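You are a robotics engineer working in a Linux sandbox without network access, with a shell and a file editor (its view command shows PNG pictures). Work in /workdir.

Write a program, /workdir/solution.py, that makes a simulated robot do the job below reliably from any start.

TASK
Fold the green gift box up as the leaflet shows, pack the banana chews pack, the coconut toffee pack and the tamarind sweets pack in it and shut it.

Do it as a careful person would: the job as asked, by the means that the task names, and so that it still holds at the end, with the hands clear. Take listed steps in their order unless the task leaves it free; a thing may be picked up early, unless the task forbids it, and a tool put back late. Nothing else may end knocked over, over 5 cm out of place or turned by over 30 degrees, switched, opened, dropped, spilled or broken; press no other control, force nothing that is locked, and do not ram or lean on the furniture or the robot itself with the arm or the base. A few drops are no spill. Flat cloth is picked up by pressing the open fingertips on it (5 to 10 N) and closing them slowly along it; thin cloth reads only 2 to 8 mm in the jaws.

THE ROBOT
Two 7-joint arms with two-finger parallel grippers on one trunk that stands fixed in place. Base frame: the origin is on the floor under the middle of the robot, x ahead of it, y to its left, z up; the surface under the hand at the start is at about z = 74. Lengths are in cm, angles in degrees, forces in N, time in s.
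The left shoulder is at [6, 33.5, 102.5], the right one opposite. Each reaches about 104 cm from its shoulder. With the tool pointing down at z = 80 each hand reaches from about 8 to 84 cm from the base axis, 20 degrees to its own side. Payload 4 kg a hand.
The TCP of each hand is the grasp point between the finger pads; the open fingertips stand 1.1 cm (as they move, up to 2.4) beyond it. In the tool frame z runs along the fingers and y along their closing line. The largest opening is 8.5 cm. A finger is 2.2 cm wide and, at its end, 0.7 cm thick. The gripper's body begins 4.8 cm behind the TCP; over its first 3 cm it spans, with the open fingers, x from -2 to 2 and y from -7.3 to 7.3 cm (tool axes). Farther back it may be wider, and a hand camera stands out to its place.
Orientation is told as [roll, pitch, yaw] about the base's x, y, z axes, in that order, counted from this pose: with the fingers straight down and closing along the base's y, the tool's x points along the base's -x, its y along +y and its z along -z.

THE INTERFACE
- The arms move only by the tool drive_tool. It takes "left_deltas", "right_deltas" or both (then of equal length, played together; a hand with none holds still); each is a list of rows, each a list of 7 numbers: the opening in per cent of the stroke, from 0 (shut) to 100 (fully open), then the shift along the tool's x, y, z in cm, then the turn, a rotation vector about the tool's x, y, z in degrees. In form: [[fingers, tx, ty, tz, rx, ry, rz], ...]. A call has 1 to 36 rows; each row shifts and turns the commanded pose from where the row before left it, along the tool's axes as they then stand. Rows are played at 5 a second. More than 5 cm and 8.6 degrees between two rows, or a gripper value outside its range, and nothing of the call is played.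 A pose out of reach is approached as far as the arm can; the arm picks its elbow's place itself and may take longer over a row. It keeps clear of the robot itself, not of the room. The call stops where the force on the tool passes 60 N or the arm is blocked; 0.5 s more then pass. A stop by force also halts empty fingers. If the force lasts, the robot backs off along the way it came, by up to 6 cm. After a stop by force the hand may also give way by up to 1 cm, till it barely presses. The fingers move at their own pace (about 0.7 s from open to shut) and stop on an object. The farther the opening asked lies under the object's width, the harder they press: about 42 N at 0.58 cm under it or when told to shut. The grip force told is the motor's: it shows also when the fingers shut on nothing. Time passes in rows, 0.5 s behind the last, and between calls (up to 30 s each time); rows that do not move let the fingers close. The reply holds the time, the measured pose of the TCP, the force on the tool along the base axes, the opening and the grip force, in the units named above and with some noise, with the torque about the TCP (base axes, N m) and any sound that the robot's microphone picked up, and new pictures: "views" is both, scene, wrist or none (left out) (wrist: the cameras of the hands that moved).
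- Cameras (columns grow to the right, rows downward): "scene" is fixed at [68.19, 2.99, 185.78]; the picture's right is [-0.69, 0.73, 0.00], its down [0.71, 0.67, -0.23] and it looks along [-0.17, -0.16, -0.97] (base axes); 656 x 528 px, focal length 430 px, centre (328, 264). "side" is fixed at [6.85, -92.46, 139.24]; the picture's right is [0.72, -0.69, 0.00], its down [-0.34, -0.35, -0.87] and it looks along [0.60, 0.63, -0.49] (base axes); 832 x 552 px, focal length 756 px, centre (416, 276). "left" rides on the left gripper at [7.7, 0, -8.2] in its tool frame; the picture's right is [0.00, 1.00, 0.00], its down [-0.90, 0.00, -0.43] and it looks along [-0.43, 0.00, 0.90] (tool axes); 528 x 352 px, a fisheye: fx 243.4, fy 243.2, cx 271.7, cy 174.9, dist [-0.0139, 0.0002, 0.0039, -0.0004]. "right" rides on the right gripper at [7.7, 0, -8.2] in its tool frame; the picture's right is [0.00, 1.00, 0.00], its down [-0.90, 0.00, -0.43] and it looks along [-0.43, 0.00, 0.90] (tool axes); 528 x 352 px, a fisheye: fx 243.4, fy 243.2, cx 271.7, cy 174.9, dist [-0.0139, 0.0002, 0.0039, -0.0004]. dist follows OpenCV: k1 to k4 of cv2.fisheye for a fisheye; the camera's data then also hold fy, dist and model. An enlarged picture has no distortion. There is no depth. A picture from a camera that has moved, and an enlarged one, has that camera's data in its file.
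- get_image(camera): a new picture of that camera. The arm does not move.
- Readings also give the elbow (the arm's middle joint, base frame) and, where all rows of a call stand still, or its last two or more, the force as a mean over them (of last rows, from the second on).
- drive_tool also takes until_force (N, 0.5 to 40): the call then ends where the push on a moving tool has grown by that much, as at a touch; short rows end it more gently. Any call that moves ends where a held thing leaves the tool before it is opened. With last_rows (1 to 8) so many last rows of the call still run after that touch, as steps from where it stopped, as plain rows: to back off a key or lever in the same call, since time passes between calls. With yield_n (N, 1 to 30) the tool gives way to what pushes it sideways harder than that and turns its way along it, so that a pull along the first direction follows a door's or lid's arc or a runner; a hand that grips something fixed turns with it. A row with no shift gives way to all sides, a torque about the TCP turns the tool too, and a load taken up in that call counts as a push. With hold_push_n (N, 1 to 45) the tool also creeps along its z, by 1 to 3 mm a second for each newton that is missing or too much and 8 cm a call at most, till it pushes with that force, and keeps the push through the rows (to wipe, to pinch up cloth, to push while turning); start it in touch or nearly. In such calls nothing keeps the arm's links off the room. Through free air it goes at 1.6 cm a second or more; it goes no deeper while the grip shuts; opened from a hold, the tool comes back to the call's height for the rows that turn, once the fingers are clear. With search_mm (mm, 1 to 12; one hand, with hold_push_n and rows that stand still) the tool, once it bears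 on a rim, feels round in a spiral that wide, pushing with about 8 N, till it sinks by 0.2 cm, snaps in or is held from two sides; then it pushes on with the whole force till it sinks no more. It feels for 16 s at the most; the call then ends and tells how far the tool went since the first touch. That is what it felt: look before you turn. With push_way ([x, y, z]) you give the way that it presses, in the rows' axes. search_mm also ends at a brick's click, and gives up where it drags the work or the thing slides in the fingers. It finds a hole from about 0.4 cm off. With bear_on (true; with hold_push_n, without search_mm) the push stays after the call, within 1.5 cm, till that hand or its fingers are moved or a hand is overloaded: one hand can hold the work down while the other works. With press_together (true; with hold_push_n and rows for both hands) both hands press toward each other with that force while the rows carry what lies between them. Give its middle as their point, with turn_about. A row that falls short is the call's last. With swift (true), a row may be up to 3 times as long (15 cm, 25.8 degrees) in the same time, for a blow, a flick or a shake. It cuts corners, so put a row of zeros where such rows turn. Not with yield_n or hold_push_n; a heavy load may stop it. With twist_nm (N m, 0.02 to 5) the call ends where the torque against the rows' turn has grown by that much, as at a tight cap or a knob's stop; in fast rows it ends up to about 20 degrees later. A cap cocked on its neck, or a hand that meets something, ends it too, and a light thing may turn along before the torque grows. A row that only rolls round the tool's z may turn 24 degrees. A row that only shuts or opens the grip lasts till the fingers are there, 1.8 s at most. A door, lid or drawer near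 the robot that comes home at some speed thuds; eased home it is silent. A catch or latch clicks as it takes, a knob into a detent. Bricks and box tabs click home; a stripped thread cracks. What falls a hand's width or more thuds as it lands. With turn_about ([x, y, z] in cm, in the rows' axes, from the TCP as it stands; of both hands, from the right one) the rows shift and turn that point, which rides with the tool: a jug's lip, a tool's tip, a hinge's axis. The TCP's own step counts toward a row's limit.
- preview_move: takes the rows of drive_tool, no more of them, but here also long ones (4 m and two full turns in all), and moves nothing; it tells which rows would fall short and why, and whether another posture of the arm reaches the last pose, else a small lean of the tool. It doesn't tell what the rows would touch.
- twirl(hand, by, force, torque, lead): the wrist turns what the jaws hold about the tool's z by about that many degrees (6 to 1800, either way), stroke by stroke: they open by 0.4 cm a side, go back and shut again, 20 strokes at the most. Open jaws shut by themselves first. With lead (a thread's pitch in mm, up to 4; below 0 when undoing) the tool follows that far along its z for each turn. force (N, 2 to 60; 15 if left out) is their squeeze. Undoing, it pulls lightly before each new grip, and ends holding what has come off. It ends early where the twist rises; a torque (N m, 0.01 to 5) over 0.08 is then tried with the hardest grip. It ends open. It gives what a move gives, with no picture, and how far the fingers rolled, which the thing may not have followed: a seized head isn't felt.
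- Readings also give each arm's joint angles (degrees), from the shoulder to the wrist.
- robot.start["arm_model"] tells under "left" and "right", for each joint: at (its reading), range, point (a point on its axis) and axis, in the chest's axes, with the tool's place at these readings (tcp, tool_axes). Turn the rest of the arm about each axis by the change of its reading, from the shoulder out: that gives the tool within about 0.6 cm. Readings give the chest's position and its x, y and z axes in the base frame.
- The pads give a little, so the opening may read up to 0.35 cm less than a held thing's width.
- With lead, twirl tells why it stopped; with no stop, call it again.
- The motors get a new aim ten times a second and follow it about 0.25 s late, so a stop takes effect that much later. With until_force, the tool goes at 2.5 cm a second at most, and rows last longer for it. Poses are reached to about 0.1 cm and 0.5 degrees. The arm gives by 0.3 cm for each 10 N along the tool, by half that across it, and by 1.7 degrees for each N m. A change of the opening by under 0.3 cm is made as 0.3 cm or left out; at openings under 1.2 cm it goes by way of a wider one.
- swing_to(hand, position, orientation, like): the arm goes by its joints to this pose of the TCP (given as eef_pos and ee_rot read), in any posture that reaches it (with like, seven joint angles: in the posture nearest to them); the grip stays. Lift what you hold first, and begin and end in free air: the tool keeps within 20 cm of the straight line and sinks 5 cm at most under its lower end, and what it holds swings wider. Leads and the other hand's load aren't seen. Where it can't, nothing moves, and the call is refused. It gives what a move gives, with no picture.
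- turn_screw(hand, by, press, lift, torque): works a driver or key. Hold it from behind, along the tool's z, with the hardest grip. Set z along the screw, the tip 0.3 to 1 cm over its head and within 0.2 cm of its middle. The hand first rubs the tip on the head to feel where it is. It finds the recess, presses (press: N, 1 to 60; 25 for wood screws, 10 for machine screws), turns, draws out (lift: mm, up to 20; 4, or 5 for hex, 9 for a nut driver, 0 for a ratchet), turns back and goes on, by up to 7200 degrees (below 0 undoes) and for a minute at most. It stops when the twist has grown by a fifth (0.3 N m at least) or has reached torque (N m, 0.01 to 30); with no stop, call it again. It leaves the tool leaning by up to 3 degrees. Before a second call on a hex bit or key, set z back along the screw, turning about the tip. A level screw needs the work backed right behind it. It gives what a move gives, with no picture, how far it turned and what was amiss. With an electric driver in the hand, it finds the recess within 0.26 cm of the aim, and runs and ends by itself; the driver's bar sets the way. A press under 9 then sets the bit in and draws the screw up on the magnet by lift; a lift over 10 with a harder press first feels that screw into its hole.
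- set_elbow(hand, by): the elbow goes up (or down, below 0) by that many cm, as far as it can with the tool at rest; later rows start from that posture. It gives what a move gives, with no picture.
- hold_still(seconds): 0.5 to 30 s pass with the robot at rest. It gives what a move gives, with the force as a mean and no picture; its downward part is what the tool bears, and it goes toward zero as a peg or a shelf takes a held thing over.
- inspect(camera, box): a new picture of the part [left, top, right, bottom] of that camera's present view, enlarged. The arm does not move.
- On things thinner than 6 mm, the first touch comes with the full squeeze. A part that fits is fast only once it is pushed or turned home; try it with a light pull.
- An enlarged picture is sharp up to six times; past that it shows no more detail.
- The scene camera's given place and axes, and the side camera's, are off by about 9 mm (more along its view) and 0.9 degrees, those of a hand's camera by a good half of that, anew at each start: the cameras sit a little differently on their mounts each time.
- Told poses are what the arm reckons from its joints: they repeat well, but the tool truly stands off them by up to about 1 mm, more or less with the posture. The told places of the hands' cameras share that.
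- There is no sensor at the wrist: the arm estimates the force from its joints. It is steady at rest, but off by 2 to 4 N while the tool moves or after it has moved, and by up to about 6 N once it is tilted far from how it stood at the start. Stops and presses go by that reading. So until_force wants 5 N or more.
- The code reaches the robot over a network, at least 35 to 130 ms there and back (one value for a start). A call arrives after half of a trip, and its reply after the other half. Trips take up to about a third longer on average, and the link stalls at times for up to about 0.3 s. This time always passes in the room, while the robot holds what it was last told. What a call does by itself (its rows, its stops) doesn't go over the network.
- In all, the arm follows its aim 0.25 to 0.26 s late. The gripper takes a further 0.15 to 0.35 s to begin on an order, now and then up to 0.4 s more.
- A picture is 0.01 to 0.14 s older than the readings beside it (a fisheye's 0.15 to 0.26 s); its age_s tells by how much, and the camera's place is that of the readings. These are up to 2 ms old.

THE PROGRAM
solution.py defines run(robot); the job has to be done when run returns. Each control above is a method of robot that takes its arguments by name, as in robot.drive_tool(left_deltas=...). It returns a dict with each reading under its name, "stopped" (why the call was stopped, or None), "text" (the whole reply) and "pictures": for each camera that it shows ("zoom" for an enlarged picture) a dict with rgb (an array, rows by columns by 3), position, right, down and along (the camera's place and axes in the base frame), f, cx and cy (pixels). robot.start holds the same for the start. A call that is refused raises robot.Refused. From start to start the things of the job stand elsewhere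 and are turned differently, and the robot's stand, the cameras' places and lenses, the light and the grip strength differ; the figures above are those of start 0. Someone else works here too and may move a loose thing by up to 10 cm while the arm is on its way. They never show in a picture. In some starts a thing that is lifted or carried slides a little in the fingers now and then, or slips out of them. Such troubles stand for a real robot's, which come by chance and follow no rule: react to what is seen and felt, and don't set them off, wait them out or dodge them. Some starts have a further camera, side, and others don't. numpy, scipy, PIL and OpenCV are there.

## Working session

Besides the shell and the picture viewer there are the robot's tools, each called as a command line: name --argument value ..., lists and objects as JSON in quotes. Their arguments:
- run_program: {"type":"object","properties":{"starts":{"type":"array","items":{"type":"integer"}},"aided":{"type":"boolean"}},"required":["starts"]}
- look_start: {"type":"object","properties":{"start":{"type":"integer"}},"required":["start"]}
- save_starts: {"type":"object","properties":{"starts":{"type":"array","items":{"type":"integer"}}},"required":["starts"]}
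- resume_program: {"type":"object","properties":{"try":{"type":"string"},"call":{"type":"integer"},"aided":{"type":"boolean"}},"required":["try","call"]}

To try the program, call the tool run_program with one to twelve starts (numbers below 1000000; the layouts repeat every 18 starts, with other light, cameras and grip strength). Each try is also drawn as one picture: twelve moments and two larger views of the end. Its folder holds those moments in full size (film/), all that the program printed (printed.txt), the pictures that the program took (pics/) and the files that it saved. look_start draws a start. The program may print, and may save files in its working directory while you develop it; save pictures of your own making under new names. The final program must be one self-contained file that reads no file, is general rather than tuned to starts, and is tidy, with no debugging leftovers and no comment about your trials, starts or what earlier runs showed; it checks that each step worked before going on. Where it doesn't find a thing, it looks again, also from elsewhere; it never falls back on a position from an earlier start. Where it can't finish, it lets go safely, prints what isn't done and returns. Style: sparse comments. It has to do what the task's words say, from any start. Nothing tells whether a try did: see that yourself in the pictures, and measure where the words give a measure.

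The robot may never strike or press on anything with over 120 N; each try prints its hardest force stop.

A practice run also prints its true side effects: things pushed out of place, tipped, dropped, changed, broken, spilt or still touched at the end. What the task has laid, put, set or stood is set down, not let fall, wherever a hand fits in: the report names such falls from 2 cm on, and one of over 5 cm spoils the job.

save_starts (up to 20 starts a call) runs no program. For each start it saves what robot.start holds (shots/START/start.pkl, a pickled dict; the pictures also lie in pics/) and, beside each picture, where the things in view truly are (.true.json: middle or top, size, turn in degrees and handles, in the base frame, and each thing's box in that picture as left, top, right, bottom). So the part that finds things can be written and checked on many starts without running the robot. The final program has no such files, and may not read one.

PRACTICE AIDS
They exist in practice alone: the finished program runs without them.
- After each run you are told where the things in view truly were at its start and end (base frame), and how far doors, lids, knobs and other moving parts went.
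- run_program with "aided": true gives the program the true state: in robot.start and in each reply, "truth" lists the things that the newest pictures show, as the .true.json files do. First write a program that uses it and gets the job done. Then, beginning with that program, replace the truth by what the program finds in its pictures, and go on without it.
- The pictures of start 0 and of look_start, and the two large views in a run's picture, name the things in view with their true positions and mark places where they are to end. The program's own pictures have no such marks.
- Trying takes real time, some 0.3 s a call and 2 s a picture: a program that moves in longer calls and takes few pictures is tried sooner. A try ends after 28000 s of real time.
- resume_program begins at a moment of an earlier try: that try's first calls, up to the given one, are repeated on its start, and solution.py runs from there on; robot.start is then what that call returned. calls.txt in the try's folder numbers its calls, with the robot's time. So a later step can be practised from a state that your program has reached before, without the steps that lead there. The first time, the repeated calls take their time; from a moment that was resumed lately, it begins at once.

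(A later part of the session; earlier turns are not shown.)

run_program --starts '[125,132,133,134,135,136,137,138,139,140,141,142]' --aided true

```text
start 125: the program ran to its end; ended at 905 s after 363 calls; force stops 0; side effects: none; picture: runs/076_start125/film.png
truly, at the start (base frame, cm): green gift box middle [42.8, 3.1, 74.1], turned -76.0 degrees; banana chews pack middle [38.4, 38.4, 75.1], turned -168.0 degrees; green gift box inside top [43.2, 3.2, 74.3], turned -76.0 degrees; coconut toffee pack middle [55.9, 38.5, 75.1], turned -173.0 degrees; tamarind sweets pack middle [52.0, -31.2, 75.1], turned -71.0 degrees; green gift box right back ear middle [55.6, -7.6, 74.1], turned to 0.0 degrees (shut 90.0, open 0.0); green gift box right outer wall middle [46.2, -10.6, 74.1], turned to 0.0 degrees (shut 90.0, open 0.0); green gift box right wall top middle [47.1, -14.1, 74.1], turned to 0.0 degrees (shut 90.0, open 0.0); green gift box right inner wall middle [48.0, -17.5, 74.1], turned to 0.0 degrees (shut 90.0, open 0.0); green gift box right lid wing middle [64.9, -3.9, 74.1], turned to 0.0 degrees (shut 90.0, open 0.0); green gift box back wall middle [52.4, 5.5, 74.1], turned to -0.0 degrees (shut 90.0, open 0.0); green gift box right front ear middle [36.6, -12.4, 74.1], turned to -0.0 degrees (shut 90.0, open 0.0); green gift box lid middle [61.9, 7.9, 74.1], turned to -0.0 degrees (shut 90.0, open 0.0); green gift box front wall middle [33.2, 0.7, 74.1], turned to 0.0 degrees (shut 90.0, open 0.0); green gift box left lid wing middle [59.0, 19.7, 74.1], turned to 0.0 degrees (shut 90.0, open 0.0); green gift box tuck flap middle [71.0, 10.1, 74.1], turned to -0.0 degrees (shut 90.0, open 0.0)
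truly, at the end (base frame, cm): green gift box middle [53.3, 10.9, 74.1], turned -90.0 degrees; banana chews pack middle [53.9, 16.8, 75.4], turned -180.0 degrees; green gift box inside top [53.7, 10.9, 74.3], turned -90.0 degrees; coconut toffee pack middle [53.8, 4.8, 75.4], turned 179.0 degrees; tamarind sweets pack middle [53.7, 10.7, 75.4], turned 0.0 degrees; green gift box right wall top middle [53.2, 0.4, 80.7], turned to 89.1 degrees (shut 90.0, open 0.0); green gift box left wall top middle [53.4, 21.4, 80.6], turned to 91.4 degrees (shut 90.0, open 0.0); green gift box right front ear middle [49.6, 0.4, 77.3], turned to 89.6 degrees (shut 90.0, open 0.0); green gift box left front ear middle [49.7, 21.5, 77.3], turned to 89.6 degrees (shut 90.0, open 0.0); green gift box right outer wall middle [53.2, 0.1, 77.4], turned to 89.6 degrees (shut 90.0, open 0.0); green gift box left outer wall middle [53.4, 21.8, 77.4], turned to 89.6 degrees (shut 90.0, open 0.0); green gift box right lid wing middle [53.2, 1.3, 78.1], turned to 92.3 degrees (shut 90.0, open 0.0); green gift box left lid wing middle [53.4, 20.5, 78.1], turned to 92.5 degrees (shut 90.0, open 0.0); green gift box right inner wall middle [53.3, 0.8, 77.5], turned to 90.3 degrees (shut 90.0, open 0.0); green gift box left inner wall middle [53.4, 21.0, 77.4], turned to 88.0 degrees (shut 90.0, open 0.0); green gift box right back ear middle [56.8, 0.4, 77.2], turned to 89.6 degrees (shut 90.0, open 0.0)
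truly, parts that move: green gift box right back ear turns from 90 (shut) to 0 (open) degrees: 0 at the start, -32.2 to 150.7 on the way, 89.6 at the end; green gift box right outer wall turns from 90 (shut) to 0 (open) degrees: 0 at the start, -0.1 to 90.5 on the way, 89.6 at the end; green gift box right wall top turns from 90 (shut) to 0 (open) degrees: 0 at the start, 0 to 92.1 on the way, 89.1 at the end; green gift box right inner wall turns from 90 (shut) to 0 (open) degrees: 0 at the start, -0.1 to 136.5 on the way, 90.3 at the end; green gift box right lid wing turns from 90 (shut) to 0 (open) degrees: 0 at the start, -0.1 to 156.7 on the way, 92.3 at the end; green gift box back wall turns from 90 (shut) to 0 (open) degrees: -0 at the start, -0 to 154.8 on the way, 91.2 at the end; green gift box right front ear turns from 90 (shut) to 0 (open) degrees: -0 at the start, -34.1 to 154.9 on the way, 89.6 at the end; green gift box lid turns from 90 (shut) to 0 (open) degrees: -0 at the start, -51.6 to 90.1 on the way, 90.1 at the end

start 132: the program ran to its end; ended at 925 s after 364 calls; force stops 0; side effects: none; picture: runs/076_start132/film.png
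truly, at the start (base frame, cm): green gift box middle [52.9, -6.1, 74.1], turned -68.0 degrees; banana chews pack middle [85.6, 28.4, 75.1], turned -44.0 degrees; green gift box inside top [53.2, -5.9, 74.3], turned -68.0 degrees; coconut toffee pack middle [67.6, 26.4, 75.1], turned -129.0 degrees; tamarind sweets pack middle [65.1, -38.9, 75.1], turned -15.0 degrees; green gift box right front ear middle [49.0, -22.2, 74.1], turned to -0.0 degrees (shut 90.0, open 0.0); green gift box left inner wall middle [44.8, 13.6, 74.1], turned to 0.0 degrees (shut 90.0, open 0.0); green gift box right outer wall middle [58.2, -19.1, 74.1], turned to 0.0 degrees (shut 90.0, open 0.0); green gift box left wall top middle [46.1, 10.3, 74.1], turned to 0.0 degrees (shut 90.0, open 0.0); green gift box left back ear middle [56.7, 10.1, 74.1], turned to 0.0 degrees (shut 90.0, open 0.0); green gift box right wall top middle [59.6, -22.4, 74.1], turned to 0.0 degrees (shut 90.0, open 0.0); green gift box left outer wall middle [47.5, 7.0, 74.1], turned to 0.0 degrees (shut 90.0, open 0.0); green gift box right inner wall middle [61.0, -25.7, 74.1], turned to 0.0 degrees (shut 90.0, open 0.0); green gift box front wall middle [43.7, -9.8, 74.1], turned to 0.0 degrees (shut 90.0, open 0.0); green gift box left lid wing middle [66.5, 12.7, 74.1], turned to 0.0 degrees (shut 90.0, open 0.0); green gift box right back ear middle [67.0, -14.8, 74.1], turned to 0.0 degrees (shut 90.0, open 0.0)
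truly, at the end (base frame, cm): green gift box middle [52.9, 10.1, 74.1], turned -90.0 degrees; banana chews pack middle [53.5, 16.0, 75.4], turned 1.0 degrees; green gift box inside top [53.3, 10.1, 74.3], turned -90.0 degrees; coconut toffee pack middle [53.5, 4.1, 75.4], turned 179.0 degrees; tamarind sweets pack middle [53.4, 9.9, 75.4], turned 1.0 degrees; green gift box right wall top middle [52.9, -0.4, 80.7], turned to 86.8 degrees (shut 90.0, open 0.0); green gift box left wall top middle [52.9, 20.6, 80.6], turned to 92.1 degrees (shut 90.0, open 0.0); green gift box right front ear middle [49.2, -0.4, 77.3], turned to 89.6 degrees (shut 90.0, open 0.0); green gift box right outer wall middle [52.9, -0.8, 77.4], turned to 89.6 degrees (shut 90.0, open 0.0); green gift box left front ear middle [49.2, 20.6, 77.3], turned to 89.6 degrees (shut 90.0, open 0.0); green gift box left outer wall middle [52.9, 21.0, 77.4], turned to 89.6 degrees (shut 90.0, open 0.0); green gift box right inner wall middle [52.9, 0.0, 77.5], turned to 92.5 degrees (shut 90.0, open 0.0); green gift box right lid wing middle [52.9, 0.6, 78.0], turned to 94.9 degrees (shut 90.0, open 0.0); green gift box left lid wing middle [52.9, 19.7, 78.0], turned to 91.5 degrees (shut 90.0, open 0.0); green gift box left inner wall middle [52.9, 20.2, 77.4], turned to 87.3 degrees (shut 90.0, open 0.0); green gift box right back ear middle [56.5, -0.4, 77.2], turned to 89.6 degrees (shut 90.0, open 0.0)
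truly, parts that move: green gift box right front ear turns from 90 (shut) to 0 (open) degrees: -0 at the start, -34.5 to 154.6 on the way, 89.6 at the end; green gift box left inner wall turns from 90 (shut) to 0 (open) degrees: 0 at the start, 0 to 135.5 on the way, 87.3 at the end; green gift box right outer wall turns from 90 (shut) to 0 (open) degrees: 0 at the start, -0.1 to 90.5 on the way, 89.6 at the end; green gift box left wall top turns from 90 (shut) to 0 (open) degrees: 0 at the start, 0 to 94 on the way, 92.1 at the end; green gift box left back ear turns from 90 (shut) to 0 (open) degrees: 0 at the start, -62.7 to 147.5 on the way, 89.6 at the end; green gift box right wall top turns from 90 (shut) to 0 (open) degrees: 0 at the start, 0 to 89.9 on the way, 86.8 at the end; green gift box left outer wall turns from 90 (shut) to 0 (open) degrees: 0 at the start, -0.1 to 90.5 on the way, 89.6 at the end; green gift box right inner wall turns from 90 (shut) to 0 (open) degrees: 0 at the start, -0.1 to 135.8 on the way, 92.5 at the end

start 133: the program ran to its end; ended at 913 s after 351 calls; force stops 0; side effects: none; picture: runs/076_start133/film.png
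truly, at the start (base frame, cm): green gift box middle [45.3, -4.8, 74.1], turned -76.0 degrees; banana chews pack middle [33.2, 40.1, 75.1], turned 146.0 degrees; green gift box inside top [45.7, -4.7, 74.3], turned -76.0 degrees; coconut toffee pack middle [58.5, 24.6, 75.1], turned -17.0 degrees; tamarind sweets pack middle [30.0, -29.8, 75.1], turned -51.0 degrees; green gift box left back ear middle [51.5, 10.6, 74.1], turned to 0.0 degrees (shut 90.0, open 0.0); green gift box left inner wall middle [40.2, 15.7, 74.1], turned to 0.0 degrees (shut 90.0, open 0.0); green gift box right outer wall middle [48.7, -18.5, 74.1], turned to 0.0 degrees (shut 90.0, open 0.0); green gift box right front ear middle [39.1, -20.3, 74.1], turned to -0.0 degrees (shut 90.0, open 0.0); green gift box left wall top middle [41.0, 12.3, 74.1], turned to 0.0 degrees (shut 90.0, open 0.0); green gift box right wall top middle [49.6, -22.0, 74.1], turned to 0.0 degrees (shut 90.0, open 0.0); green gift box front wall middle [35.7, -7.2, 74.1], turned to 0.0 degrees (shut 90.0, open 0.0); green gift box left outer wall middle [41.9, 8.8, 74.1], turned to 0.0 degrees (shut 90.0, open 0.0); green gift box left lid wing middle [61.6, 11.7, 74.1], turned to 0.0 degrees (shut 90.0, open 0.0); green gift box right inner wall middle [50.5, -25.4, 74.1], turned to 0.0 degrees (shut 90.0, open 0.0); green gift box right back ear middle [58.1, -15.6, 74.1], turned to 0.0 degrees (shut 90.0, open 0.0)
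truly, at the end (base frame, cm): green gift box middle [52.9, 11.2, 74.1], turned -90.0 degrees; banana chews pack middle [53.5, 16.9, 75.4], turned 1.0 degrees; green gift box inside top [53.3, 11.2, 74.3], turned -90.0 degrees; coconut toffee pack middle [53.6, 5.0, 75.4], turned 0.0 degrees; tamarind sweets pack middle [53.5, 10.9, 75.4], turned 0.0 degrees; green gift box right wall top middle [53.0, 0.6, 80.7], turned to 85.3 degrees (shut 90.0, open 0.0); green gift box left wall top middle [52.9, 21.7, 80.7], turned to 88.9 degrees (shut 90.0, open 0.0); green gift box right front ear middle [49.3, 0.6, 77.3], turned to 89.6 degrees (shut 90.0, open 0.0); green gift box left front ear middle [49.2, 21.7, 77.3], turned to 89.6 degrees (shut 90.0, open 0.0); green gift box right outer wall middle [53.0, 0.3, 77.4], turned to 89.6 degrees (shut 90.0, open 0.0); green gift box left outer wall middle [52.9, 22.0, 77.4], turned to 89.6 degrees (shut 90.0, open 0.0); green gift box right lid wing middle [52.9, 1.6, 78.1], turned to 92.2 degrees (shut 90.0, open 0.0); green gift box left lid wing middle [52.8, 20.7, 78.1], turned to 93.2 degrees (shut 90.0, open 0.0); green gift box right inner wall middle [53.0, 1.0, 77.5], turned to 94.1 degrees (shut 90.0, open 0.0); green gift box left inner wall middle [52.9, 21.3, 77.5], turned to 90.5 degrees (shut 90.0, open 0.0); green gift box right back ear middle [56.6, 0.7, 77.2], turned to 89.6 degrees (shut 90.0, open 0.0)
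truly, parts that move: green gift box left back ear turns from 90 (shut) to 0 (open) degrees: 0 at the start, -27.9 to 151.3 on the way, 89.6 at the end; green gift box left inner wall turns from 90 (shut) to 0 (open) degrees: 0 at the start, 0 to 136.5 on the way, 90.5 at the end; green gift box right outer wall turns from 90 (shut) to 0 (open) degrees: 0 at the start, -0.1 to 90.5 on the way, 89.6 at the end; green gift box right front ear turns from 90 (shut) to 0 (open) degrees: -0 at the start, -34 to 152.8 on the way, 89.6 at the end; green gift box left wall top turns from 90 (shut) to 0 (open) degrees: 0 at the start, 0 to 90.4 on the way, 88.9 at the end; green gift box right wall top turns from 90 (shut) to 0 (open) degrees: 0 at the start, 0 to 88.2 on the way, 85.3 at the end; green gift box front wall turns from 90 (shut) to 0 (open) degrees: 0 at the start, 0 to 146.1 on the way, 89.2 at the end; green gift box left outer wall turns from 90 (shut) to 0 (open) degrees: 0 at the start, -0.1 to 90.5 on the way, 89.6 at the end

start 134: the program ran to its end; ended at 892 s after 358 calls; force stops 0; side effects: none; picture: runs/076_start134/film.png
truly, at the start (base frame, cm): green gift box middle [41.0, -9.8, 74.1], turned -67.0 degrees; banana chews pack middle [42.9, 15.8, 75.1], turned -153.0 degrees; green gift box inside top [41.4, -9.6, 74.3], turned -67.0 degrees; coconut toffee pack middle [40.7, 29.7, 75.1], turned -75.0 degrees; tamarind sweets pack middle [37.8, -41.0, 75.1], turned 134.0 degrees; green gift box right wall top middle [48.0, -26.0, 74.1], turned to 0.0 degrees (shut 90.0, open 0.0); green gift box right inner wall middle [49.4, -29.3, 74.1], turned to 0.0 degrees (shut 90.0, open 0.0); green gift box right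 outer wall middle [46.6, -22.7, 74.1], turned to 0.0 degrees (shut 90.0, open 0.0); green gift box right back ear middle [55.3, -18.3, 74.1], turned to 0.0 degrees (shut 90.0, open 0.0); green gift box left lid wing middle [54.4, 9.2, 74.1], turned to 0.0 degrees (shut 90.0, open 0.0); green gift box left back ear middle [44.6, 6.5, 74.1], turned to 0.0 degrees (shut 90.0, open 0.0); green gift box right front ear middle [37.3, -26.0, 74.1], turned to -0.0 degrees (shut 90.0, open 0.0); green gift box right lid wing middle [64.0, -13.1, 74.1], turned to 0.0 degrees (shut 90.0, open 0.0); green gift box lid middle [59.0, -2.0, 74.1], turned to 0.0 degrees (shut 90.0, open 0.0); green gift box back wall middle [50.1, -5.9, 74.1], turned to -0.0 degrees (shut 90.0, open 0.0); green gift box tuck flap middle [67.7, 1.7, 74.1], turned to -0.0 degrees (shut 90.0, open 0.0)
truly, at the end (base frame, cm): green gift box middle [56.9, 7.0, 74.1], turned -92.0 degrees; banana chews pack middle [57.5, 12.9, 75.4], turned 180.0 degrees; green gift box inside top [57.3, 7.0, 74.3], turned -92.0 degrees; coconut toffee pack middle [57.2, 1.1, 75.4], turned -2.0 degrees; tamarind sweets pack middle [57.6, 6.9, 75.4], turned 178.0 degrees; green gift box left wall top middle [57.2, 17.6, 80.6], turned to 91.9 degrees (shut 90.0, open 0.0); green gift box right wall top middle [56.6, -3.5, 80.7], turned to 86.8 degrees (shut 90.0, open 0.0); green gift box left front ear middle [53.5, 17.7, 77.3], turned to 89.6 degrees (shut 90.0, open 0.0); green gift box right front ear middle [52.9, -3.4, 77.3], turned to 89.6 degrees (shut 90.0, open 0.0); green gift box left outer wall middle [57.3, 17.9, 77.4], turned to 89.6 degrees (shut 90.0, open 0.0); green gift box right outer wall middle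 [56.6, -3.8, 77.4], turned to 89.6 degrees (shut 90.0, open 0.0); green gift box left lid wing middle [57.2, 16.6, 78.0], turned to 92.5 degrees (shut 90.0, open 0.0); green gift box left inner wall middle [57.2, 17.2, 77.4], turned to 87.4 degrees (shut 90.0, open 0.0); green gift box right lid wing middle [56.6, -2.5, 78.0], turned to 93.7 degrees (shut 90.0, open 0.0); green gift box right inner wall middle [56.6, -3.1, 77.5], turned to 92.6 degrees (shut 90.0, open 0.0); green gift box left back ear middle [60.8, 17.4, 77.2], turned to 89.6 degrees (shut 90.0, open 0.0)
truly, parts that move: green gift box right wall top turns from 90 (shut) to 0 (open) degrees: 0 at the start, 0 to 89.8 on the way, 86.8 at the end; green gift box right inner wall turns from 90 (shut) to 0 (open) degrees: 0 at the start, -0.1 to 133.5 on the way, 92.6 at the end; green gift box right outer wall turns from 90 (shut) to 0 (open) degrees: 0 at the start, -0.1 to 90.5 on the way, 89.6 at the end; green gift box right back ear turns from 90 (shut) to 0 (open) degrees: 0 at the start, -24 to 151.1 on the way, 89.6 at the end; green gift box left lid wing turns from 90 (shut) to 0 (open) degrees: 0 at the start, -18.8 to 157 on the way, 92.5 at the end; green gift box left back ear turns from 90 (shut) to 0 (open) degrees: 0 at the start, -45.1 to 148.9 on the way, 89.6 at the end; green gift box right front ear turns from 90 (shut) to 0 (open) degrees: -0 at the start, -33.9 to 153.7 on the way, 89.6 at the end; green gift box right lid wing turns from 90 (shut) to 0 (open) degrees: 0 at the start, -0.2 to 159.3 on the way, 93.7 at the end

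start 135: the program ran to its end; ended at 939 s after 388 calls; force stops 0; side effects: none; picture: runs/076_start135/film.png
truly, at the start (base frame, cm): green gift box middle [59.1, 1.0, 74.1], turned 63.0 degrees; banana chews pack middle [34.4, 37.1, 75.1], turned -4.0 degrees; green gift box inside top [58.7, 1.2, 74.3], turned 63.0 degrees; coconut toffee pack middle [64.7, 40.5, 75.1], turned 149.0 degrees; tamarind sweets pack middle [43.5, -29.9, 75.1], turned 164.0 degrees; green gift box right lid wing middle [47.1, 20.9, 74.1], turned to 0.0 degrees (shut 90.0, open 0.0); green gift box right back ear middle [56.6, 17.5, 74.1], turned to 0.0 degrees (shut 90.0, open 0.0); green gift box left back ear middle [44.2, -6.4, 74.1], turned to 0.0 degrees (shut 90.0, open 0.0); green gift box left wall top middle [50.9, -14.7, 74.1], turned to 0.0 degrees (shut 90.0, open 0.0); green gift box left inner wall middle [49.3, -17.8, 74.1], turned to 0.0 degrees (shut 90.0, open 0.0); green gift box left outer wall middle [52.6, -11.5, 74.1], turned to 0.0 degrees (shut 90.0, open 0.0); green gift box left lid wing middle [35.9, -0.6, 74.1], turned to 0.0 degrees (shut 90.0, open 0.0); green gift box lid middle [41.6, 10.1, 74.1], turned to 0.0 degrees (shut 90.0, open 0.0); green gift box right inner wall middle [68.9, 19.8, 74.1], turned to 0.0 degrees (shut 90.0, open 0.0); green gift box right wall top middle [67.2, 16.7, 74.1], turned to 0.0 degrees (shut 90.0, open 0.0); green gift box tuck flap middle [33.3, 14.4, 74.1], turned to -0.0 degrees (shut 90.0, open 0.0)
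truly, at the end (base frame, cm): green gift box middle [53.1, 13.6, 74.1], turned -92.0 degrees; banana chews pack middle [53.9, 19.5, 75.4], turned -2.0 degrees; green gift box inside top [53.5, 13.5, 74.3], turned -92.0 degrees; coconut toffee pack middle [53.4, 7.5, 75.4], turned 178.0 degrees; tamarind sweets pack middle [53.7, 13.4, 75.4], turned 178.0 degrees; green gift box right wall top middle [52.7, 3.0, 80.7], turned to 86.3 degrees (shut 90.0, open 0.0); green gift box left wall top middle [53.5, 24.1, 80.6], turned to 90.8 degrees (shut 90.0, open 0.0); green gift box left front ear middle [49.8, 24.2, 77.3], turned to 89.6 degrees (shut 90.0, open 0.0); green gift box right front ear middle [49.0, 3.2, 77.3], turned to 89.6 degrees (shut 90.0, open 0.0); green gift box left outer wall middle [53.5, 24.4, 77.4], turned to 89.6 degrees (shut 90.0, open 0.0); green gift box right outer wall middle [52.7, 2.7, 77.4], turned to 89.6 degrees (shut 90.0, open 0.0); green gift box left lid wing middle [53.4, 23.3, 78.0], turned to 89.1 degrees (shut 90.0, open 0.0); green gift box right inner wall middle [52.7, 3.4, 77.5], turned to 93.1 degrees (shut 90.0, open 0.0); green gift box right lid wing middle [52.7, 4.0, 78.0], turned to 94.0 degrees (shut 90.0, open 0.0); green gift box left inner wall middle [53.5, 23.7, 77.4], turned to 88.6 degrees (shut 90.0, open 0.0); green gift box right back ear middle [56.3, 2.9, 77.2], turned to 89.6 degrees (shut 90.0, open 0.0)
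truly, parts that move: green gift box right lid wing turns from 90 (shut) to 0 (open) degrees: 0 at the start, -0.1 to 159.2 on the way, 94 at the end; green gift box right back ear turns from 90 (shut) to 0 (open) degrees: 0 at the start, -13.5 to 150.3 on the way, 89.6 at the end; green gift box left back ear turns from 90 (shut) to 0 (open) degrees: 0 at the start, -27.9 to 149 on the way, 89.6 at the end; green gift box left wall top turns from 90 (shut) to 0 (open) degrees: 0 at the start, 0 to 92.4 on the way, 90.8 at the end; green gift box left inner wall turns from 90 (shut) to 0 (open) degrees: 0 at the start, 0 to 132.9 on the way, 88.6 at the end; green gift box left outer wall turns from 90 (shut) to 0 (open) degrees: 0 at the start, -0.1 to 90.5 on the way, 89.6 at the end; green gift box left lid wing turns from 90 (shut) to 0 (open) degrees: 0 at the start, -18.7 to 156.5 on the way, 89.1 at the end; green gift box lid turns from 90 (shut) to 0 (open) degrees: 0 at the start, -51.7 to 90.9 on the way, 90.9 at the end

start 136: the program ran to its end; ended at 929 s after 370 calls; force stops 0; side effects: none; picture: runs/076_start136/film.png
truly, at the start (base frame, cm): green gift box middle [54.3, -1.7, 74.1], turned -64.0 degrees; banana chews pack middle [43.7, 37.8, 75.1], turned -18.0 degrees; green gift box inside top [54.6, -1.5, 74.3], turned -64.0 degrees; coconut toffee pack middle [60.4, 30.8, 75.1], turned 94.0 degrees; tamarind sweets pack middle [56.9, -35.1, 75.1], turned -130.0 degrees; green gift box right front ear middle [51.4, -18.1, 74.1], turned to -0.0 degrees (shut 90.0, open 0.0); green gift box right outer wall middle [60.5, -14.4, 74.1], turned to 0.0 degrees (shut 90.0, open 0.0); green gift box right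 wall top middle [62.1, -17.6, 74.1], turned to 0.0 degrees (shut 90.0, open 0.0); green gift box front wall middle [45.4, -6.1, 74.1], turned to 0.0 degrees (shut 90.0, open 0.0); green gift box right inner wall middle [63.6, -20.7, 74.1], turned to 0.0 degrees (shut 90.0, open 0.0); green gift box left inner wall middle [44.9, 17.3, 74.1], turned to 0.0 degrees (shut 90.0, open 0.0); green gift box left wall top middle [46.5, 14.2, 74.1], turned to 0.0 degrees (shut 90.0, open 0.0); green gift box right back ear middle [69.0, -9.5, 74.1], turned to 0.0 degrees (shut 90.0, open 0.0); green gift box left back ear middle [57.1, 14.7, 74.1], turned to 0.0 degrees (shut 90.0, open 0.0); green gift box left outer wall middle [48.1, 11.0, 74.1], turned to 0.0 degrees (shut 90.0, open 0.0); green gift box back wall middle [63.2, 2.7, 74.1], turned to -0.0 degrees (shut 90.0, open 0.0)
truly, at the end (base frame, cm): green gift box middle [53.9, 10.1, 74.1], turned -91.0 degrees; banana chews pack middle [54.8, 15.9, 75.4], turned 0.0 degrees; green gift box inside top [54.3, 10.1, 74.3], turned -91.0 degrees; coconut toffee pack middle [54.8, 4.1, 75.4], turned 178.0 degrees; tamarind sweets pack middle [54.5, 9.8, 75.4], turned -2.0 degrees; green gift box right wall top middle [53.7, -0.4, 80.7], turned to 85.9 degrees (shut 90.0, open 0.0); green gift box left wall top middle [54.2, 20.6, 80.6], turned to 90.9 degrees (shut 90.0, open 0.0); green gift box left front ear middle [50.5, 20.7, 77.3], turned to 89.6 degrees (shut 90.0, open 0.0); green gift box right front ear middle [50.0, -0.3, 77.3], turned to 89.6 degrees (shut 90.0, open 0.0); green gift box left outer wall middle [54.2, 20.9, 77.4], turned to 89.6 degrees (shut 90.0, open 0.0); green gift box right outer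 wall middle [53.7, -0.8, 77.4], turned to 89.6 degrees (shut 90.0, open 0.0); green gift box left lid wing middle [54.1, 19.7, 78.0], turned to 92.1 degrees (shut 90.0, open 0.0); green gift box right inner wall middle [53.7, 0.0, 77.5], turned to 93.5 degrees (shut 90.0, open 0.0); green gift box right lid wing middle [53.7, 0.5, 78.0], turned to 93.5 degrees (shut 90.0, open 0.0); green gift box left inner wall middle [54.2, 20.2, 77.4], turned to 88.5 degrees (shut 90.0, open 0.0); green gift box left back ear middle [57.7, 20.5, 77.2], turned to 89.6 degrees (shut 90.0, open 0.0)
truly, parts that move: green gift box right front ear turns from 90 (shut) to 0 (open) degrees: -0 at the start, -33.8 to 153.7 on the way, 89.6 at the end; green gift box right outer wall turns from 90 (shut) to 0 (open) degrees: 0 at the start, -0.1 to 90.5 on the way, 89.6 at the end; green gift box right wall top turns from 90 (shut) to 0 (open) degrees: 0 at the start, 0 to 89 on the way, 85.9 at the end; green gift box front wall turns from 90 (shut) to 0 (open) degrees: 0 at the start, 0 to 148.1 on the way, 89.2 at the end; green gift box right inner wall turns from 90 (shut) to 0 (open) degrees: 0 at the start, 0 to 136.8 on the way, 93.5 at the end; green gift box left inner wall turns from 90 (shut) to 0 (open) degrees: 0 at the start, 0 to 135 on the way, 88.5 at the end; green gift box left wall top turns from 90 (shut) to 0 (open) degrees: 0 at the start, 0 to 92.7 on the way, 90.9 at the end; green gift box right back ear turns from 90 (shut) to 0 (open) degrees: 0 at the start, -32.1 to 151.1 on the way, 89.6 at the end

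start 137: the program ran to its end; ended at 916 s after 372 calls; force stops 0; side effects: none; picture: runs/076_start137/film.png
truly, at the start (base frame, cm): green gift box middle [38.7, -5.4, 74.1], turned -61.0 degrees; banana chews pack middle [39.5, 36.6, 75.1], turned -71.0 degrees; green gift box inside top [39.0, -5.2, 74.3], turned -61.0 degrees; coconut toffee pack middle [54.8, 29.1, 75.1], turned 88.0 degrees; tamarind sweets pack middle [33.3, -32.9, 75.1], turned 151.0 degrees; green gift box right back ear middle [53.8, -12.5, 74.1], turned to 0.0 degrees (shut 90.0, open 0.0); green gift box right outer wall middle [45.5, -17.7, 74.1], turned to 0.0 degrees (shut 90.0, open 0.0); green gift box right wall top middle [47.2, -20.9, 74.1], turned to 0.0 degrees (shut 90.0, open 0.0); green gift box right inner wall middle [48.9, -24.0, 74.1], turned to 0.0 degrees (shut 90.0, open 0.0); green gift box right lid wing middle [61.9, -6.4, 74.1], turned to 0.0 degrees (shut 90.0, open 0.0); green gift box left lid wing middle [50.1, 14.8, 74.1], turned to 0.0 degrees (shut 90.0, open 0.0); green gift box right front ear middle [36.6, -21.9, 74.1], turned to -0.0 degrees (shut 90.0, open 0.0); green gift box back wall middle [47.3, -0.6, 74.1], turned to -0.0 degrees (shut 90.0, open 0.0); green gift box left back ear middle [40.7, 11.1, 74.1], turned to 0.0 degrees (shut 90.0, open 0.0); green gift box lid middle [55.9, 4.1, 74.1], turned to 0.0 degrees (shut 90.0, open 0.0); green gift box front wall middle [30.0, -10.2, 74.1], turned to 0.0 degrees (shut 90.0, open 0.0)
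truly, at the end (base frame, cm): green gift box middle [53.0, 10.7, 74.1], turned -90.0 degrees; banana chews pack middle [53.3, 16.5, 75.4], turned 0.0 degrees; green gift box inside top [53.4, 10.7, 74.3], turned -90.0 degrees; coconut toffee pack middle [53.2, 5.0, 75.4], turned -1.0 degrees; tamarind sweets pack middle [53.5, 10.4, 75.4], turned 180.0 degrees; green gift box left wall top middle [53.0, 21.2, 80.6], turned to 92.6 degrees (shut 90.0, open 0.0); green gift box right wall top middle [52.9, 0.2, 80.6], turned to 90.5 degrees (shut 90.0, open 0.0); green gift box left front ear middle [49.3, 21.2, 77.3], turned to 89.6 degrees (shut 90.0, open 0.0); green gift box left outer wall middle [53.0, 21.5, 77.4], turned to 89.6 degrees (shut 90.0, open 0.0); green gift box right front ear middle [49.2, 0.2, 77.3], turned to 89.6 degrees (shut 90.0, open 0.0); green gift box right outer wall middle [52.9, -0.2, 77.4], turned to 89.6 degrees (shut 90.0, open 0.0); green gift box left lid wing middle [53.0, 20.3, 78.0], turned to 93.1 degrees (shut 90.0, open 0.0); green gift box left inner wall middle [53.0, 20.8, 77.4], turned to 86.8 degrees (shut 90.0, open 0.0); green gift box right lid wing middle [52.9, 1.1, 78.0], turned to 92.5 degrees (shut 90.0, open 0.0); green gift box right inner wall middle [52.9, 0.5, 77.4], turned to 88.9 degrees (shut 90.0, open 0.0); green gift box left back ear middle [56.6, 21.2, 77.2], turned to 89.6 degrees (shut 90.0, open 0.0)
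truly, parts that move: green gift box right back ear turns from 90 (shut) to 0 (open) degrees: 0 at the start, -32 to 152.3 on the way, 89.6 at the end; green gift box right outer wall turns from 90 (shut) to 0 (open) degrees: 0 at the start, -0.1 to 90.5 on the way, 89.6 at the end; green gift box right wall top turns from 90 (shut) to 0 (open) degrees: 0 at the start, 0 to 93.5 on the way, 90.5 at the end; green gift box right inner wall turns from 90 (shut) to 0 (open) degrees: 0 at the start, 0 to 135.7 on the way, 88.9 at the end; green gift box right lid wing turns from 90 (shut) to 0 (open) degrees: 0 at the start, 0 to 157 on the way, 92.5 at the end; green gift box left lid wing turns from 90 (shut) to 0 (open) degrees: 0 at the start, -19.7 to 157.8 on the way, 93.1 at the end; green gift box right front ear turns from 90 (shut) to 0 (open) degrees: -0 at the start, -33.9 to 152.4 on the way, 89.6 at the end; green gift box back wall turns from 90 (shut) to 0 (open) degrees: -0 at the start, -0 to 154.8 on the way, 91.2 at the end

start 138: the program ran to its end; ended at 987 s after 406 calls; force stops 0; side effects: none; picture: runs/076_start138/film.png
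truly, at the start (base frame, cm): green gift box middle [48.5, -6.4, 74.1], turned 150.0 degrees; banana chews pack middle [36.1, 22.0, 75.1], turned 22.0 degrees; green gift box inside top [48.3, -6.7, 74.3], turned 150.0 degrees; coconut toffee pack middle [54.2, 37.4, 75.1], turned 18.0 degrees; tamarind sweets pack middle [49.3, -42.4, 75.1], turned -149.0 degrees; green gift box left back ear middle [55.2, -21.6, 74.1], turned to 0.0 degrees (shut 90.0, open 0.0); green gift box back wall middle [43.5, -14.9, 74.1], turned to -0.0 degrees (shut 90.0, open 0.0); green gift box left lid wing middle [49.0, -29.6, 74.1], turned to 0.0 degrees (shut 90.0, open 0.0); green gift box left outer wall middle [60.7, -13.5, 74.1], turned to 0.0 degrees (shut 90.0, open 0.0); green gift box lid middle [38.6, -23.3, 74.1], turned to 0.0 degrees (shut 90.0, open 0.0); green gift box left wall top middle [63.8, -15.3, 74.1], turned to 0.0 degrees (shut 90.0, open 0.0); green gift box left inner wall middle [66.8, -17.1, 74.1], turned to 0.0 degrees (shut 90.0, open 0.0); green gift box right front ear middle [41.9, 8.9, 74.1], turned to -0.0 degrees (shut 90.0, open 0.0); green gift box left front ear middle [65.1, -4.8, 74.1], turned to -0.0 degrees (shut 90.0, open 0.0); green gift box tuck flap middle [33.8, -31.4, 74.1], turned to -0.0 degrees (shut 90.0, open 0.0); green gift box front wall middle [53.5, 2.2, 74.1], turned to 0.0 degrees (shut 90.0, open 0.0)
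truly, at the end (base frame, cm): green gift box middle [51.5, 11.5, 74.1], turned -91.0 degrees; banana chews pack middle [52.1, 17.2, 75.4], turned 0.0 degrees; green gift box inside top [51.9, 11.5, 74.3], turned -91.0 degrees; coconut toffee pack middle [51.8, 5.5, 75.4], turned -1.0 degrees; tamarind sweets pack middle [52.0, 11.3, 75.4], turned -1.0 degrees; green gift box right wall top middle [51.4, 1.0, 80.7], turned to 88.0 degrees (shut 90.0, open 0.0); green gift box left wall top middle [51.6, 22.0, 80.7], turned to 89.8 degrees (shut 90.0, open 0.0); green gift box left front ear middle [47.9, 22.0, 77.3], turned to 89.6 degrees (shut 90.0, open 0.0); green gift box right front ear middle [47.7, 1.0, 77.3], turned to 89.6 degrees (shut 90.0, open 0.0); green gift box right outer wall middle [51.4, 0.6, 77.4], turned to 89.6 degrees (shut 90.0, open 0.0); green gift box left outer wall middle [51.6, 22.3, 77.4], turned to 89.6 degrees (shut 90.0, open 0.0); green gift box right lid wing middle [51.3, 1.9, 78.0], turned to 92.2 degrees (shut 90.0, open 0.0); green gift box right inner wall middle [51.4, 1.4, 77.5], turned to 91.4 degrees (shut 90.0, open 0.0); green gift box left lid wing middle [51.6, 21.0, 78.0], turned to 93.9 degrees (shut 90.0, open 0.0); green gift box left inner wall middle [51.6, 21.6, 77.5], turned to 89.6 degrees (shut 90.0, open 0.0); green gift box right back ear middle [54.9, 0.9, 77.2], turned to 89.6 degrees (shut 90.0, open 0.0)
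truly, parts that move: green gift box left back ear turns from 90 (shut) to 0 (open) degrees: 0 at the start, -53.3 to 151.5 on the way, 89.6 at the end; green gift box back wall turns from 90 (shut) to 0 (open) degrees: -0 at the start, -0 to 153.4 on the way, 91.2 at the end; green gift box left lid wing turns from 90 (shut) to 0 (open) degrees: 0 at the start, -19.2 to 159.2 on the way, 93.9 at the end; green gift box left outer wall turns from 90 (shut) to 0 (open) degrees: 0 at the start, -0.1 to 90.5 on the way, 89.6 at the end; green gift box lid turns from 90 (shut) to 0 (open) degrees: 0 at the start, -52.2 to 90.9 on the way, 90.9 at the end; green gift box left wall top turns from 90 (shut) to 0 (open) degrees: 0 at the start, 0 to 91.4 on the way, 89.8 at the end; green gift box left inner wall turns from 90 (shut) to 0 (open) degrees: 0 at the start, 0 to 137.3 on the way, 89.6 at the end; green gift box right front ear turns from 90 (shut) to 0 (open) degrees: -0 at the start, -34.2 to 153.3 on the way, 89.6 at the end

start 139: the program ran to its end; ended at 911 s after 365 calls; force stops 0; side effects: none; picture: runs/076_start139/film.png
truly, at the start (base frame, cm): green gift box middle [59.4, 6.3, 74.1], turned -167.0 degrees; banana chews pack middle [48.5, 34.7, 75.1], turned 81.0 degrees; green gift box inside top [59.5, 5.9, 74.3], turned -167.0 degrees; coconut toffee pack middle [63.2, 29.0, 75.1], turned -90.0 degrees; tamarind sweets pack middle [42.9, -30.5, 75.1], turned -167.0 degrees; green gift box front wall middle [57.2, 15.9, 74.1], turned to 0.0 degrees (shut 90.0, open 0.0); green gift box right front ear middle [44.0, 12.8, 74.1], turned to -0.0 degrees (shut 90.0, open 0.0); green gift box right back ear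 middle [48.5, -6.3, 74.1], turned to 0.0 degrees (shut 90.0, open 0.0); green gift box right lid wing middle [52.1, -15.7, 74.1], turned to 0.0 degrees (shut 90.0, open 0.0); green gift box right wall top middle [42.2, 2.3, 74.1], turned to 0.0 degrees (shut 90.0, open 0.0); green gift box right outer wall middle [45.7, 3.1, 74.1], turned to 0.0 degrees (shut 90.0, open 0.0); green gift box right inner wall middle [38.7, 1.5, 74.1], turned to 0.0 degrees (shut 90.0, open 0.0); green gift box left front ear middle [70.3, 18.9, 74.1], turned to -0.0 degrees (shut 90.0, open 0.0); green gift box back wall middle [61.7, -3.3, 74.1], turned to -0.0 degrees (shut 90.0, open 0.0); green gift box lid middle [63.9, -12.8, 74.1], turned to 0.0 degrees (shut 90.0, open 0.0); green gift box left outer wall middle [73.1, 9.5, 74.1], turned to 0.0 degrees (shut 90.0, open 0.0)
truly, at the end (base frame, cm): green gift box middle [52.4, 12.4, 74.1], turned -91.0 degrees; banana chews pack middle [53.1, 18.2, 75.4], turned 1.0 degrees; green gift box inside top [52.8, 12.4, 74.3], turned -91.0 degrees; coconut toffee pack middle [52.7, 6.4, 75.4], turned -2.0 degrees; tamarind sweets pack middle [53.0, 12.2, 75.4], turned 179.0 degrees; green gift box right wall top middle [52.2, 1.9, 80.7], turned to 87.0 degrees (shut 90.0, open 0.0); green gift box left wall top middle [52.6, 22.9, 80.6], turned to 92.1 degrees (shut 90.0, open 0.0); green gift box right front ear middle [48.5, 1.9, 77.3], turned to 89.6 degrees (shut 90.0, open 0.0); green gift box left front ear middle [48.9, 23.0, 77.3], turned to 89.6 degrees (shut 90.0, open 0.0); green gift box right outer wall middle [52.2, 1.5, 77.4], turned to 89.6 degrees (shut 90.0, open 0.0); green gift box left outer wall middle [52.6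, 23.2, 77.4], turned to 89.6 degrees (shut 90.0, open 0.0); green gift box right lid wing middle [52.2, 2.7, 78.0], turned to 90.9 degrees (shut 90.0, open 0.0); green gift box right inner wall middle [52.2, 2.2, 77.5], turned to 92.3 degrees (shut 90.0, open 0.0); green gift box left lid wing middle [52.5, 21.9, 78.0], turned to 93.7 degrees (shut 90.0, open 0.0); green gift box left inner wall middle [52.5, 22.5, 77.4], turned to 87.2 degrees (shut 90.0, open 0.0); green gift box right back ear middle [55.8, 1.8, 77.2], turned to 89.6 degrees (shut 90.0, open 0.0)
truly, parts that move: green gift box front wall turns from 90 (shut) to 0 (open) degrees: 0 at the start, 0 to 147.8 on the way, 89.2 at the end; green gift box right front ear turns from 90 (shut) to 0 (open) degrees: -0 at the start, -33.8 to 156.1 on the way, 89.6 at the end; green gift box right back ear turns from 90 (shut) to 0 (open) degrees: 0 at the start, -25.7 to 149.6 on the way, 89.6 at the end; green gift box right lid wing turns from 90 (shut) to 0 (open) degrees: 0 at the start, -0.5 to 154.4 on the way, 90.9 at the end; green gift box right wall top turns from 90 (shut) to 0 (open) degrees: 0 at the start, 0 to 90 on the way, 87 at the end; green gift box right outer wall turns from 90 (shut) to 0 (open) degrees: 0 at the start, -0.1 to 90.5 on the way, 89.6 at the end; green gift box right inner wall turns from 90 (shut) to 0 (open) degrees: 0 at the start, 0 to 134.7 on the way, 92.3 at the end; green gift box left front ear turns from 90 (shut) to 0 (open) degrees: -0 at the start, -31.4 to 154.8 on the way, 89.6 at the end

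start 140: the program ran to its end; ended at 919 s after 364 calls; force stops 0; side effects: none; picture: runs/076_start140/film.png
truly, at the start (base frame, cm): green gift box middle [57.8, -11.0, 74.1], turned -91.0 degrees; banana chews pack middle [46.4, 11.7, 75.1], turned 180.0 degrees; green gift box inside top [58.2, -11.0, 74.3], turned -91.0 degrees; coconut toffee pack middle [33.2, 26.9, 75.1], turned -94.0 degrees; tamarind sweets pack middle [51.6, -45.1, 75.1], turned 2.0 degrees; green gift box left inner wall middle [58.0, 10.2, 74.1], turned to 0.0 degrees (shut 90.0, open 0.0); green gift box left wall top middle [58.0, 6.7, 74.1], turned to 0.0 degrees (shut 90.0, open 0.0); green gift box left outer wall middle [57.9, 3.1, 74.1], turned to 0.0 degrees (shut 90.0, open 0.0); green gift box left front ear middle [48.1, 2.6, 74.1], turned to -0.0 degrees (shut 90.0, open 0.0); green gift box right front ear middle [47.9, -24.4, 74.1], turned to -0.0 degrees (shut 90.0, open 0.0); green gift box right wall top middle [57.6, -28.7, 74.1], turned to 0.0 degrees (shut 90.0, open 0.0); green gift box left back ear middle [67.7, 2.4, 74.1], turned to 0.0 degrees (shut 90.0, open 0.0); green gift box right inner wall middle [57.6, -32.2, 74.1], turned to 0.0 degrees (shut 90.0, open 0.0); green gift box right outer wall middle [57.7, -25.1, 74.1], turned to 0.0 degrees (shut 90.0, open 0.0); green gift box front wall middle [47.9, -10.9, 74.1], turned to 0.0 degrees (shut 90.0, open 0.0); green gift box right back ear middle [67.4, -24.6, 74.1], turned to 0.0 degrees (shut 90.0, open 0.0)
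truly, at the end (base frame, cm): green gift box middle [54.0, 10.0, 74.1], turned -90.0 degrees; banana chews pack middle [54.6, 16.0, 75.4], turned -180.0 degrees; green gift box inside top [54.4, 10.0, 74.3], turned -90.0 degrees; coconut toffee pack middle [54.7, 4.0, 75.4], turned 179.0 degrees; tamarind sweets pack middle [54.6, 9.9, 75.4], turned 0.0 degrees; green gift box right wall top middle [54.1, -0.5, 80.7], turned to 87.0 degrees (shut 90.0, open 0.0); green gift box left wall top middle [53.9, 20.5, 80.6], turned to 91.9 degrees (shut 90.0, open 0.0); green gift box right front ear middle [50.4, -0.5, 77.3], turned to 89.6 degrees (shut 90.0, open 0.0); green gift box left front ear middle [50.2, 20.5, 77.3], turned to 89.6 degrees (shut 90.0, open 0.0); green gift box right outer wall middle [54.1, -0.8, 77.4], turned to 89.6 degrees (shut 90.0, open 0.0); green gift box left outer wall middle [53.9, 20.9, 77.4], turned to 89.6 degrees (shut 90.0, open 0.0); green gift box left lid wing middle [53.9, 19.7, 78.0], turned to 91.4 degrees (shut 90.0, open 0.0); green gift box right lid wing middle [54.0, 0.5, 78.0], turned to 93.6 degrees (shut 90.0, open 0.0); green gift box right inner wall middle [54.1, -0.1, 77.5], turned to 92.3 degrees (shut 90.0, open 0.0); green gift box left inner wall middle [53.9, 20.2, 77.4], turned to 87.5 degrees (shut 90.0, open 0.0); green gift box left back ear middle [57.5, 20.6, 77.2], turned to 89.6 degrees (shut 90.0, open 0.0)
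truly, parts that move: green gift box left inner wall turns from 90 (shut) to 0 (open) degrees: 0 at the start, -0.1 to 134 on the way, 87.5 at the end; green gift box left wall top turns from 90 (shut) to 0 (open) degrees: 0 at the start, 0 to 93.7 on the way, 91.9 at the end; green gift box left outer wall turns from 90 (shut) to 0 (open) degrees: 0 at the start, -0.1 to 90.5 on the way, 89.6 at the end; green gift box left front ear turns from 90 (shut) to 0 (open) degrees: -0 at the start, -33.8 to 154.3 on the way, 89.6 at the end; green gift box right front ear turns from 90 (shut) to 0 (open) degrees: -0 at the start, -34.1 to 154.2 on the way, 89.6 at the end; green gift box right wall top turns from 90 (shut) to 0 (open) degrees: 0 at the start, 0 to 90.1 on the way, 87 at the end; green gift box left back ear turns from 90 (shut) to 0 (open) degrees: 0 at the start, -51.5 to 150.2 on the way, 89.6 at the end; green gift box right inner wall turns from 90 (shut) to 0 (open) degrees: 0 at the start, -0.1 to 134.4 on the way, 92.3 at the end

start 141: the program ran to its end; ended at 977 s after 400 calls; force stops 0; side effects: none; picture: runs/076_start141/film.png
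truly, at the start (base frame, cm): green gift box middle [55.8, -4.1, 74.1], turned -83.0 degrees; banana chews pack middle [51.6, 26.6, 75.1], turned -165.0 degrees; green gift box inside top [56.2, -4.0, 74.3], turned -83.0 degrees; coconut toffee pack middle [67.8, 18.0, 75.1], turned 160.0 degrees; tamarind sweets pack middle [41.0, -54.3, 75.1], turned -26.0 degrees; green gift box right front ear middle [47.6, -18.6, 74.1], turned to -0.0 degrees (shut 90.0, open 0.0); green gift box right inner wall middle [58.2, -25.1, 74.1], turned to 0.0 degrees (shut 90.0, open 0.0); green gift box right wall top middle [57.8, -21.6, 74.1], turned to 0.0 degrees (shut 90.0, open 0.0); green gift box right outer wall middle [57.4, -18.1, 74.1], turned to 0.0 degrees (shut 90.0, open 0.0); green gift box left front ear middle [44.5, 8.2, 74.1], turned to -0.0 degrees (shut 90.0, open 0.0); green gift box left wall top middle [53.7, 13.5, 74.1], turned to 0.0 degrees (shut 90.0, open 0.0); green gift box left outer wall middle [54.1, 10.0, 74.1], turned to 0.0 degrees (shut 90.0, open 0.0); green gift box left inner wall middle [53.3, 17.0, 74.1], turned to 0.0 degrees (shut 90.0, open 0.0); green gift box front wall middle [45.9, -5.2, 74.1], turned to 0.0 degrees (shut 90.0, open 0.0); green gift box right back ear middle [67.0, -16.3, 74.1], turned to 0.0 degrees (shut 90.0, open 0.0); green gift box left back ear middle [63.9, 10.5, 74.1], turned to 0.0 degrees (shut 90.0, open 0.0)
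truly, at the end (base frame, cm): green gift box middle [53.0, 12.5, 74.1], turned -91.0 degrees; banana chews pack middle [53.8, 18.3, 75.4], turned 180.0 degrees; green gift box inside top [53.4, 12.5, 74.3], turned -91.0 degrees; coconut toffee pack middle [53.6, 6.6, 75.4], turned 179.0 degrees; tamarind sweets pack middle [53.4, 12.4, 75.4], turned 0.0 degrees; green gift box right wall top middle [52.9, 2.0, 80.7], turned to 88.9 degrees (shut 90.0, open 0.0); green gift box left wall top middle [53.1, 23.0, 80.6], turned to 92.3 degrees (shut 90.0, open 0.0); green gift box left front ear middle [49.4, 23.0, 77.3], turned to 89.6 degrees (shut 90.0, open 0.0); green gift box right front ear middle [49.2, 2.0, 77.3], turned to 89.6 degrees (shut 90.0, open 0.0); green gift box right outer wall middle [52.9, 1.6, 77.4], turned to 89.6 degrees (shut 90.0, open 0.0); green gift box left outer wall middle [53.1, 23.3, 77.4], turned to 89.6 degrees (shut 90.0, open 0.0); green gift box right lid wing middle [52.8, 2.9, 78.0], turned to 92.2 degrees (shut 90.0, open 0.0); green gift box left lid wing middle [53.0, 22.1, 78.0], turned to 92.4 degrees (shut 90.0, open 0.0); green gift box right inner wall middle [52.9, 2.3, 77.5], turned to 90.5 degrees (shut 90.0, open 0.0); green gift box left inner wall middle [53.1, 22.6, 77.4], turned to 87.1 degrees (shut 90.0, open 0.0); green gift box right back ear middle [56.4, 1.9, 77.2], turned to 89.6 degrees (shut 90.0, open 0.0)
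truly, parts that move: green gift box right front ear turns from 90 (shut) to 0 (open) degrees: -0 at the start, -34.4 to 154.3 on the way, 89.6 at the end; green gift box right inner wall turns from 90 (shut) to 0 (open) degrees: 0 at the start, -0.1 to 134.4 on the way, 90.5 at the end; green gift box right wall top turns from 90 (shut) to 0 (open) degrees: 0 at the start, 0 to 91.7 on the way, 88.9 at the end; green gift box right outer wall turns from 90 (shut) to 0 (open) degrees: 0 at the start, -0.1 to 90.5 on the way, 89.6 at the end; green gift box left front ear turns from 90 (shut) to 0 (open) degrees: -0 at the start, -31.7 to 154.6 on the way, 89.6 at the end; green gift box left wall top turns from 90 (shut) to 0 (open) degrees: 0 at the start, 0 to 94.1 on the way, 92.3 at the end; green gift box left outer wall turns from 90 (shut) to 0 (open) degrees: 0 at the start, -0.1 to 90.5 on the way, 89.6 at the end; green gift box left inner wall turns from 90 (shut) to 0 (open) degrees: 0 at the start, 0 to 134.3 on the way, 87.1 at the end

start 142: the program ran to its end; ended at 879 s after 356 calls; force stops 0; side effects: none; picture: runs/076_start142/film.png
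truly, at the start (base frame, cm): green gift box middle [52.9, -4.0, 74.1], turned -69.0 degrees; banana chews pack middle [44.2, 39.0, 75.1], turned -81.0 degrees; green gift box inside top [53.2, -3.9, 74.3], turned -69.0 degrees; coconut toffee pack middle [56.3, 27.5, 75.1], turned 3.0 degrees; tamarind sweets pack middle [40.9, -32.9, 75.1], turned -10.0 degrees; green gift box left inner wall middle [45.3, 15.8, 74.1], turned to 0.0 degrees (shut 90.0, open 0.0); green gift box left wall top middle [46.6, 12.5, 74.1], turned to 0.0 degrees (shut 90.0, open 0.0); green gift box left back ear middle [57.2, 12.1, 74.1], turned to 0.0 degrees (shut 90.0, open 0.0); green gift box left outer wall middle [47.8, 9.1, 74.1], turned to 0.0 degrees (shut 90.0, open 0.0); green gift box left lid wing middle [67.0, 14.4, 74.1], turned to 0.0 degrees (shut 90.0, open 0.0); green gift box left front ear middle [38.9, 5.1, 74.1], turned to -0.0 degrees (shut 90.0, open 0.0); green gift box right front ear middle [48.6, -20.1, 74.1], turned to -0.0 degrees (shut 90.0, open 0.0); green gift box front wall middle [43.6, -7.5, 74.1], turned to 0.0 degrees (shut 90.0, open 0.0); green gift box back wall middle [62.1, -0.5, 74.1], turned to -0.0 degrees (shut 90.0, open 0.0); green gift box right outer wall middle [57.9, -17.2, 74.1], turned to 0.0 degrees (shut 90.0, open 0.0); green gift box right wall top middle [59.2, -20.5, 74.1], turned to 0.0 degrees (shut 90.0, open 0.0)
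truly, at the end (base frame, cm): green gift box middle [53.6, 11.7, 74.1], turned -89.0 degrees; banana chews pack middle [54.1, 17.5, 75.4], turned 2.0 degrees; green gift box inside top [54.0, 11.7, 74.3], turned -89.0 degrees; coconut toffee pack middle [54.3, 5.7, 75.4], turned 0.0 degrees; tamarind sweets pack middle [54.1, 11.6, 75.4], turned 2.0 degrees; green gift box left wall top middle [53.4, 22.2, 80.7], turned to 89.3 degrees (shut 90.0, open 0.0); green gift box right wall top middle [53.8, 1.2, 80.7], turned to 84.6 degrees (shut 90.0, open 0.0); green gift box left front ear middle [49.7, 22.1, 77.3], turned to 89.6 degrees (shut 90.0, open 0.0); green gift box right front ear middle [50.1, 1.1, 77.3], turned to 89.6 degrees (shut 90.0, open 0.0); green gift box left outer wall middle [53.4, 22.5, 77.4], turned to 89.6 degrees (shut 90.0, open 0.0); green gift box right outer wall middle [53.9, 0.8, 77.4], turned to 89.6 degrees (shut 90.0, open 0.0); green gift box right lid wing middle [53.8, 2.0, 78.0], turned to 90.7 degrees (shut 90.0, open 0.0); green gift box left lid wing middle [53.4, 21.2, 78.0], turned to 93.3 degrees (shut 90.0, open 0.0); green gift box right inner wall middle [53.8, 1.5, 77.5], turned to 94.7 degrees (shut 90.0, open 0.0); green gift box left inner wall middle [53.4, 21.8, 77.5], turned to 90.1 degrees (shut 90.0, open 0.0); green gift box right back ear middle [57.4, 1.2, 77.2], turned to 89.6 degrees (shut 90.0, open 0.0)
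truly, parts that move: green gift box left inner wall turns from 90 (shut) to 0 (open) degrees: 0 at the start, 0 to 135.3 on the way, 90.1 at the end; green gift box left wall top turns from 90 (shut) to 0 (open) degrees: 0 at the start, 0 to 90.9 on the way, 89.3 at the end; green gift box left back ear turns from 90 (shut) to 0 (open) degrees: 0 at the start, -32.5 to 149.9 on the way, 89.6 at the end; green gift box left outer wall turns from 90 (shut) to 0 (open) degrees: 0 at the start, -0.1 to 90.5 on the way, 89.6 at the end; green gift box left lid wing turns from 90 (shut) to 0 (open) degrees: 0 at the start, -18.8 to 158.5 on the way, 93.3 at the end; green gift box left front ear turns from 90 (shut) to 0 (open) degrees: -0 at the start, -27.5 to 153 on the way, 89.6 at the end; green gift box right front ear turns from 90 (shut) to 0 (open) degrees: -0 at the start, -33.6 to 154 on the way, 89.6 at the end; green gift box front wall turns from 90 (shut) to 0 (open) degrees: 0 at the start, 0 to 146.3 on the way, 89.2 at the end
```

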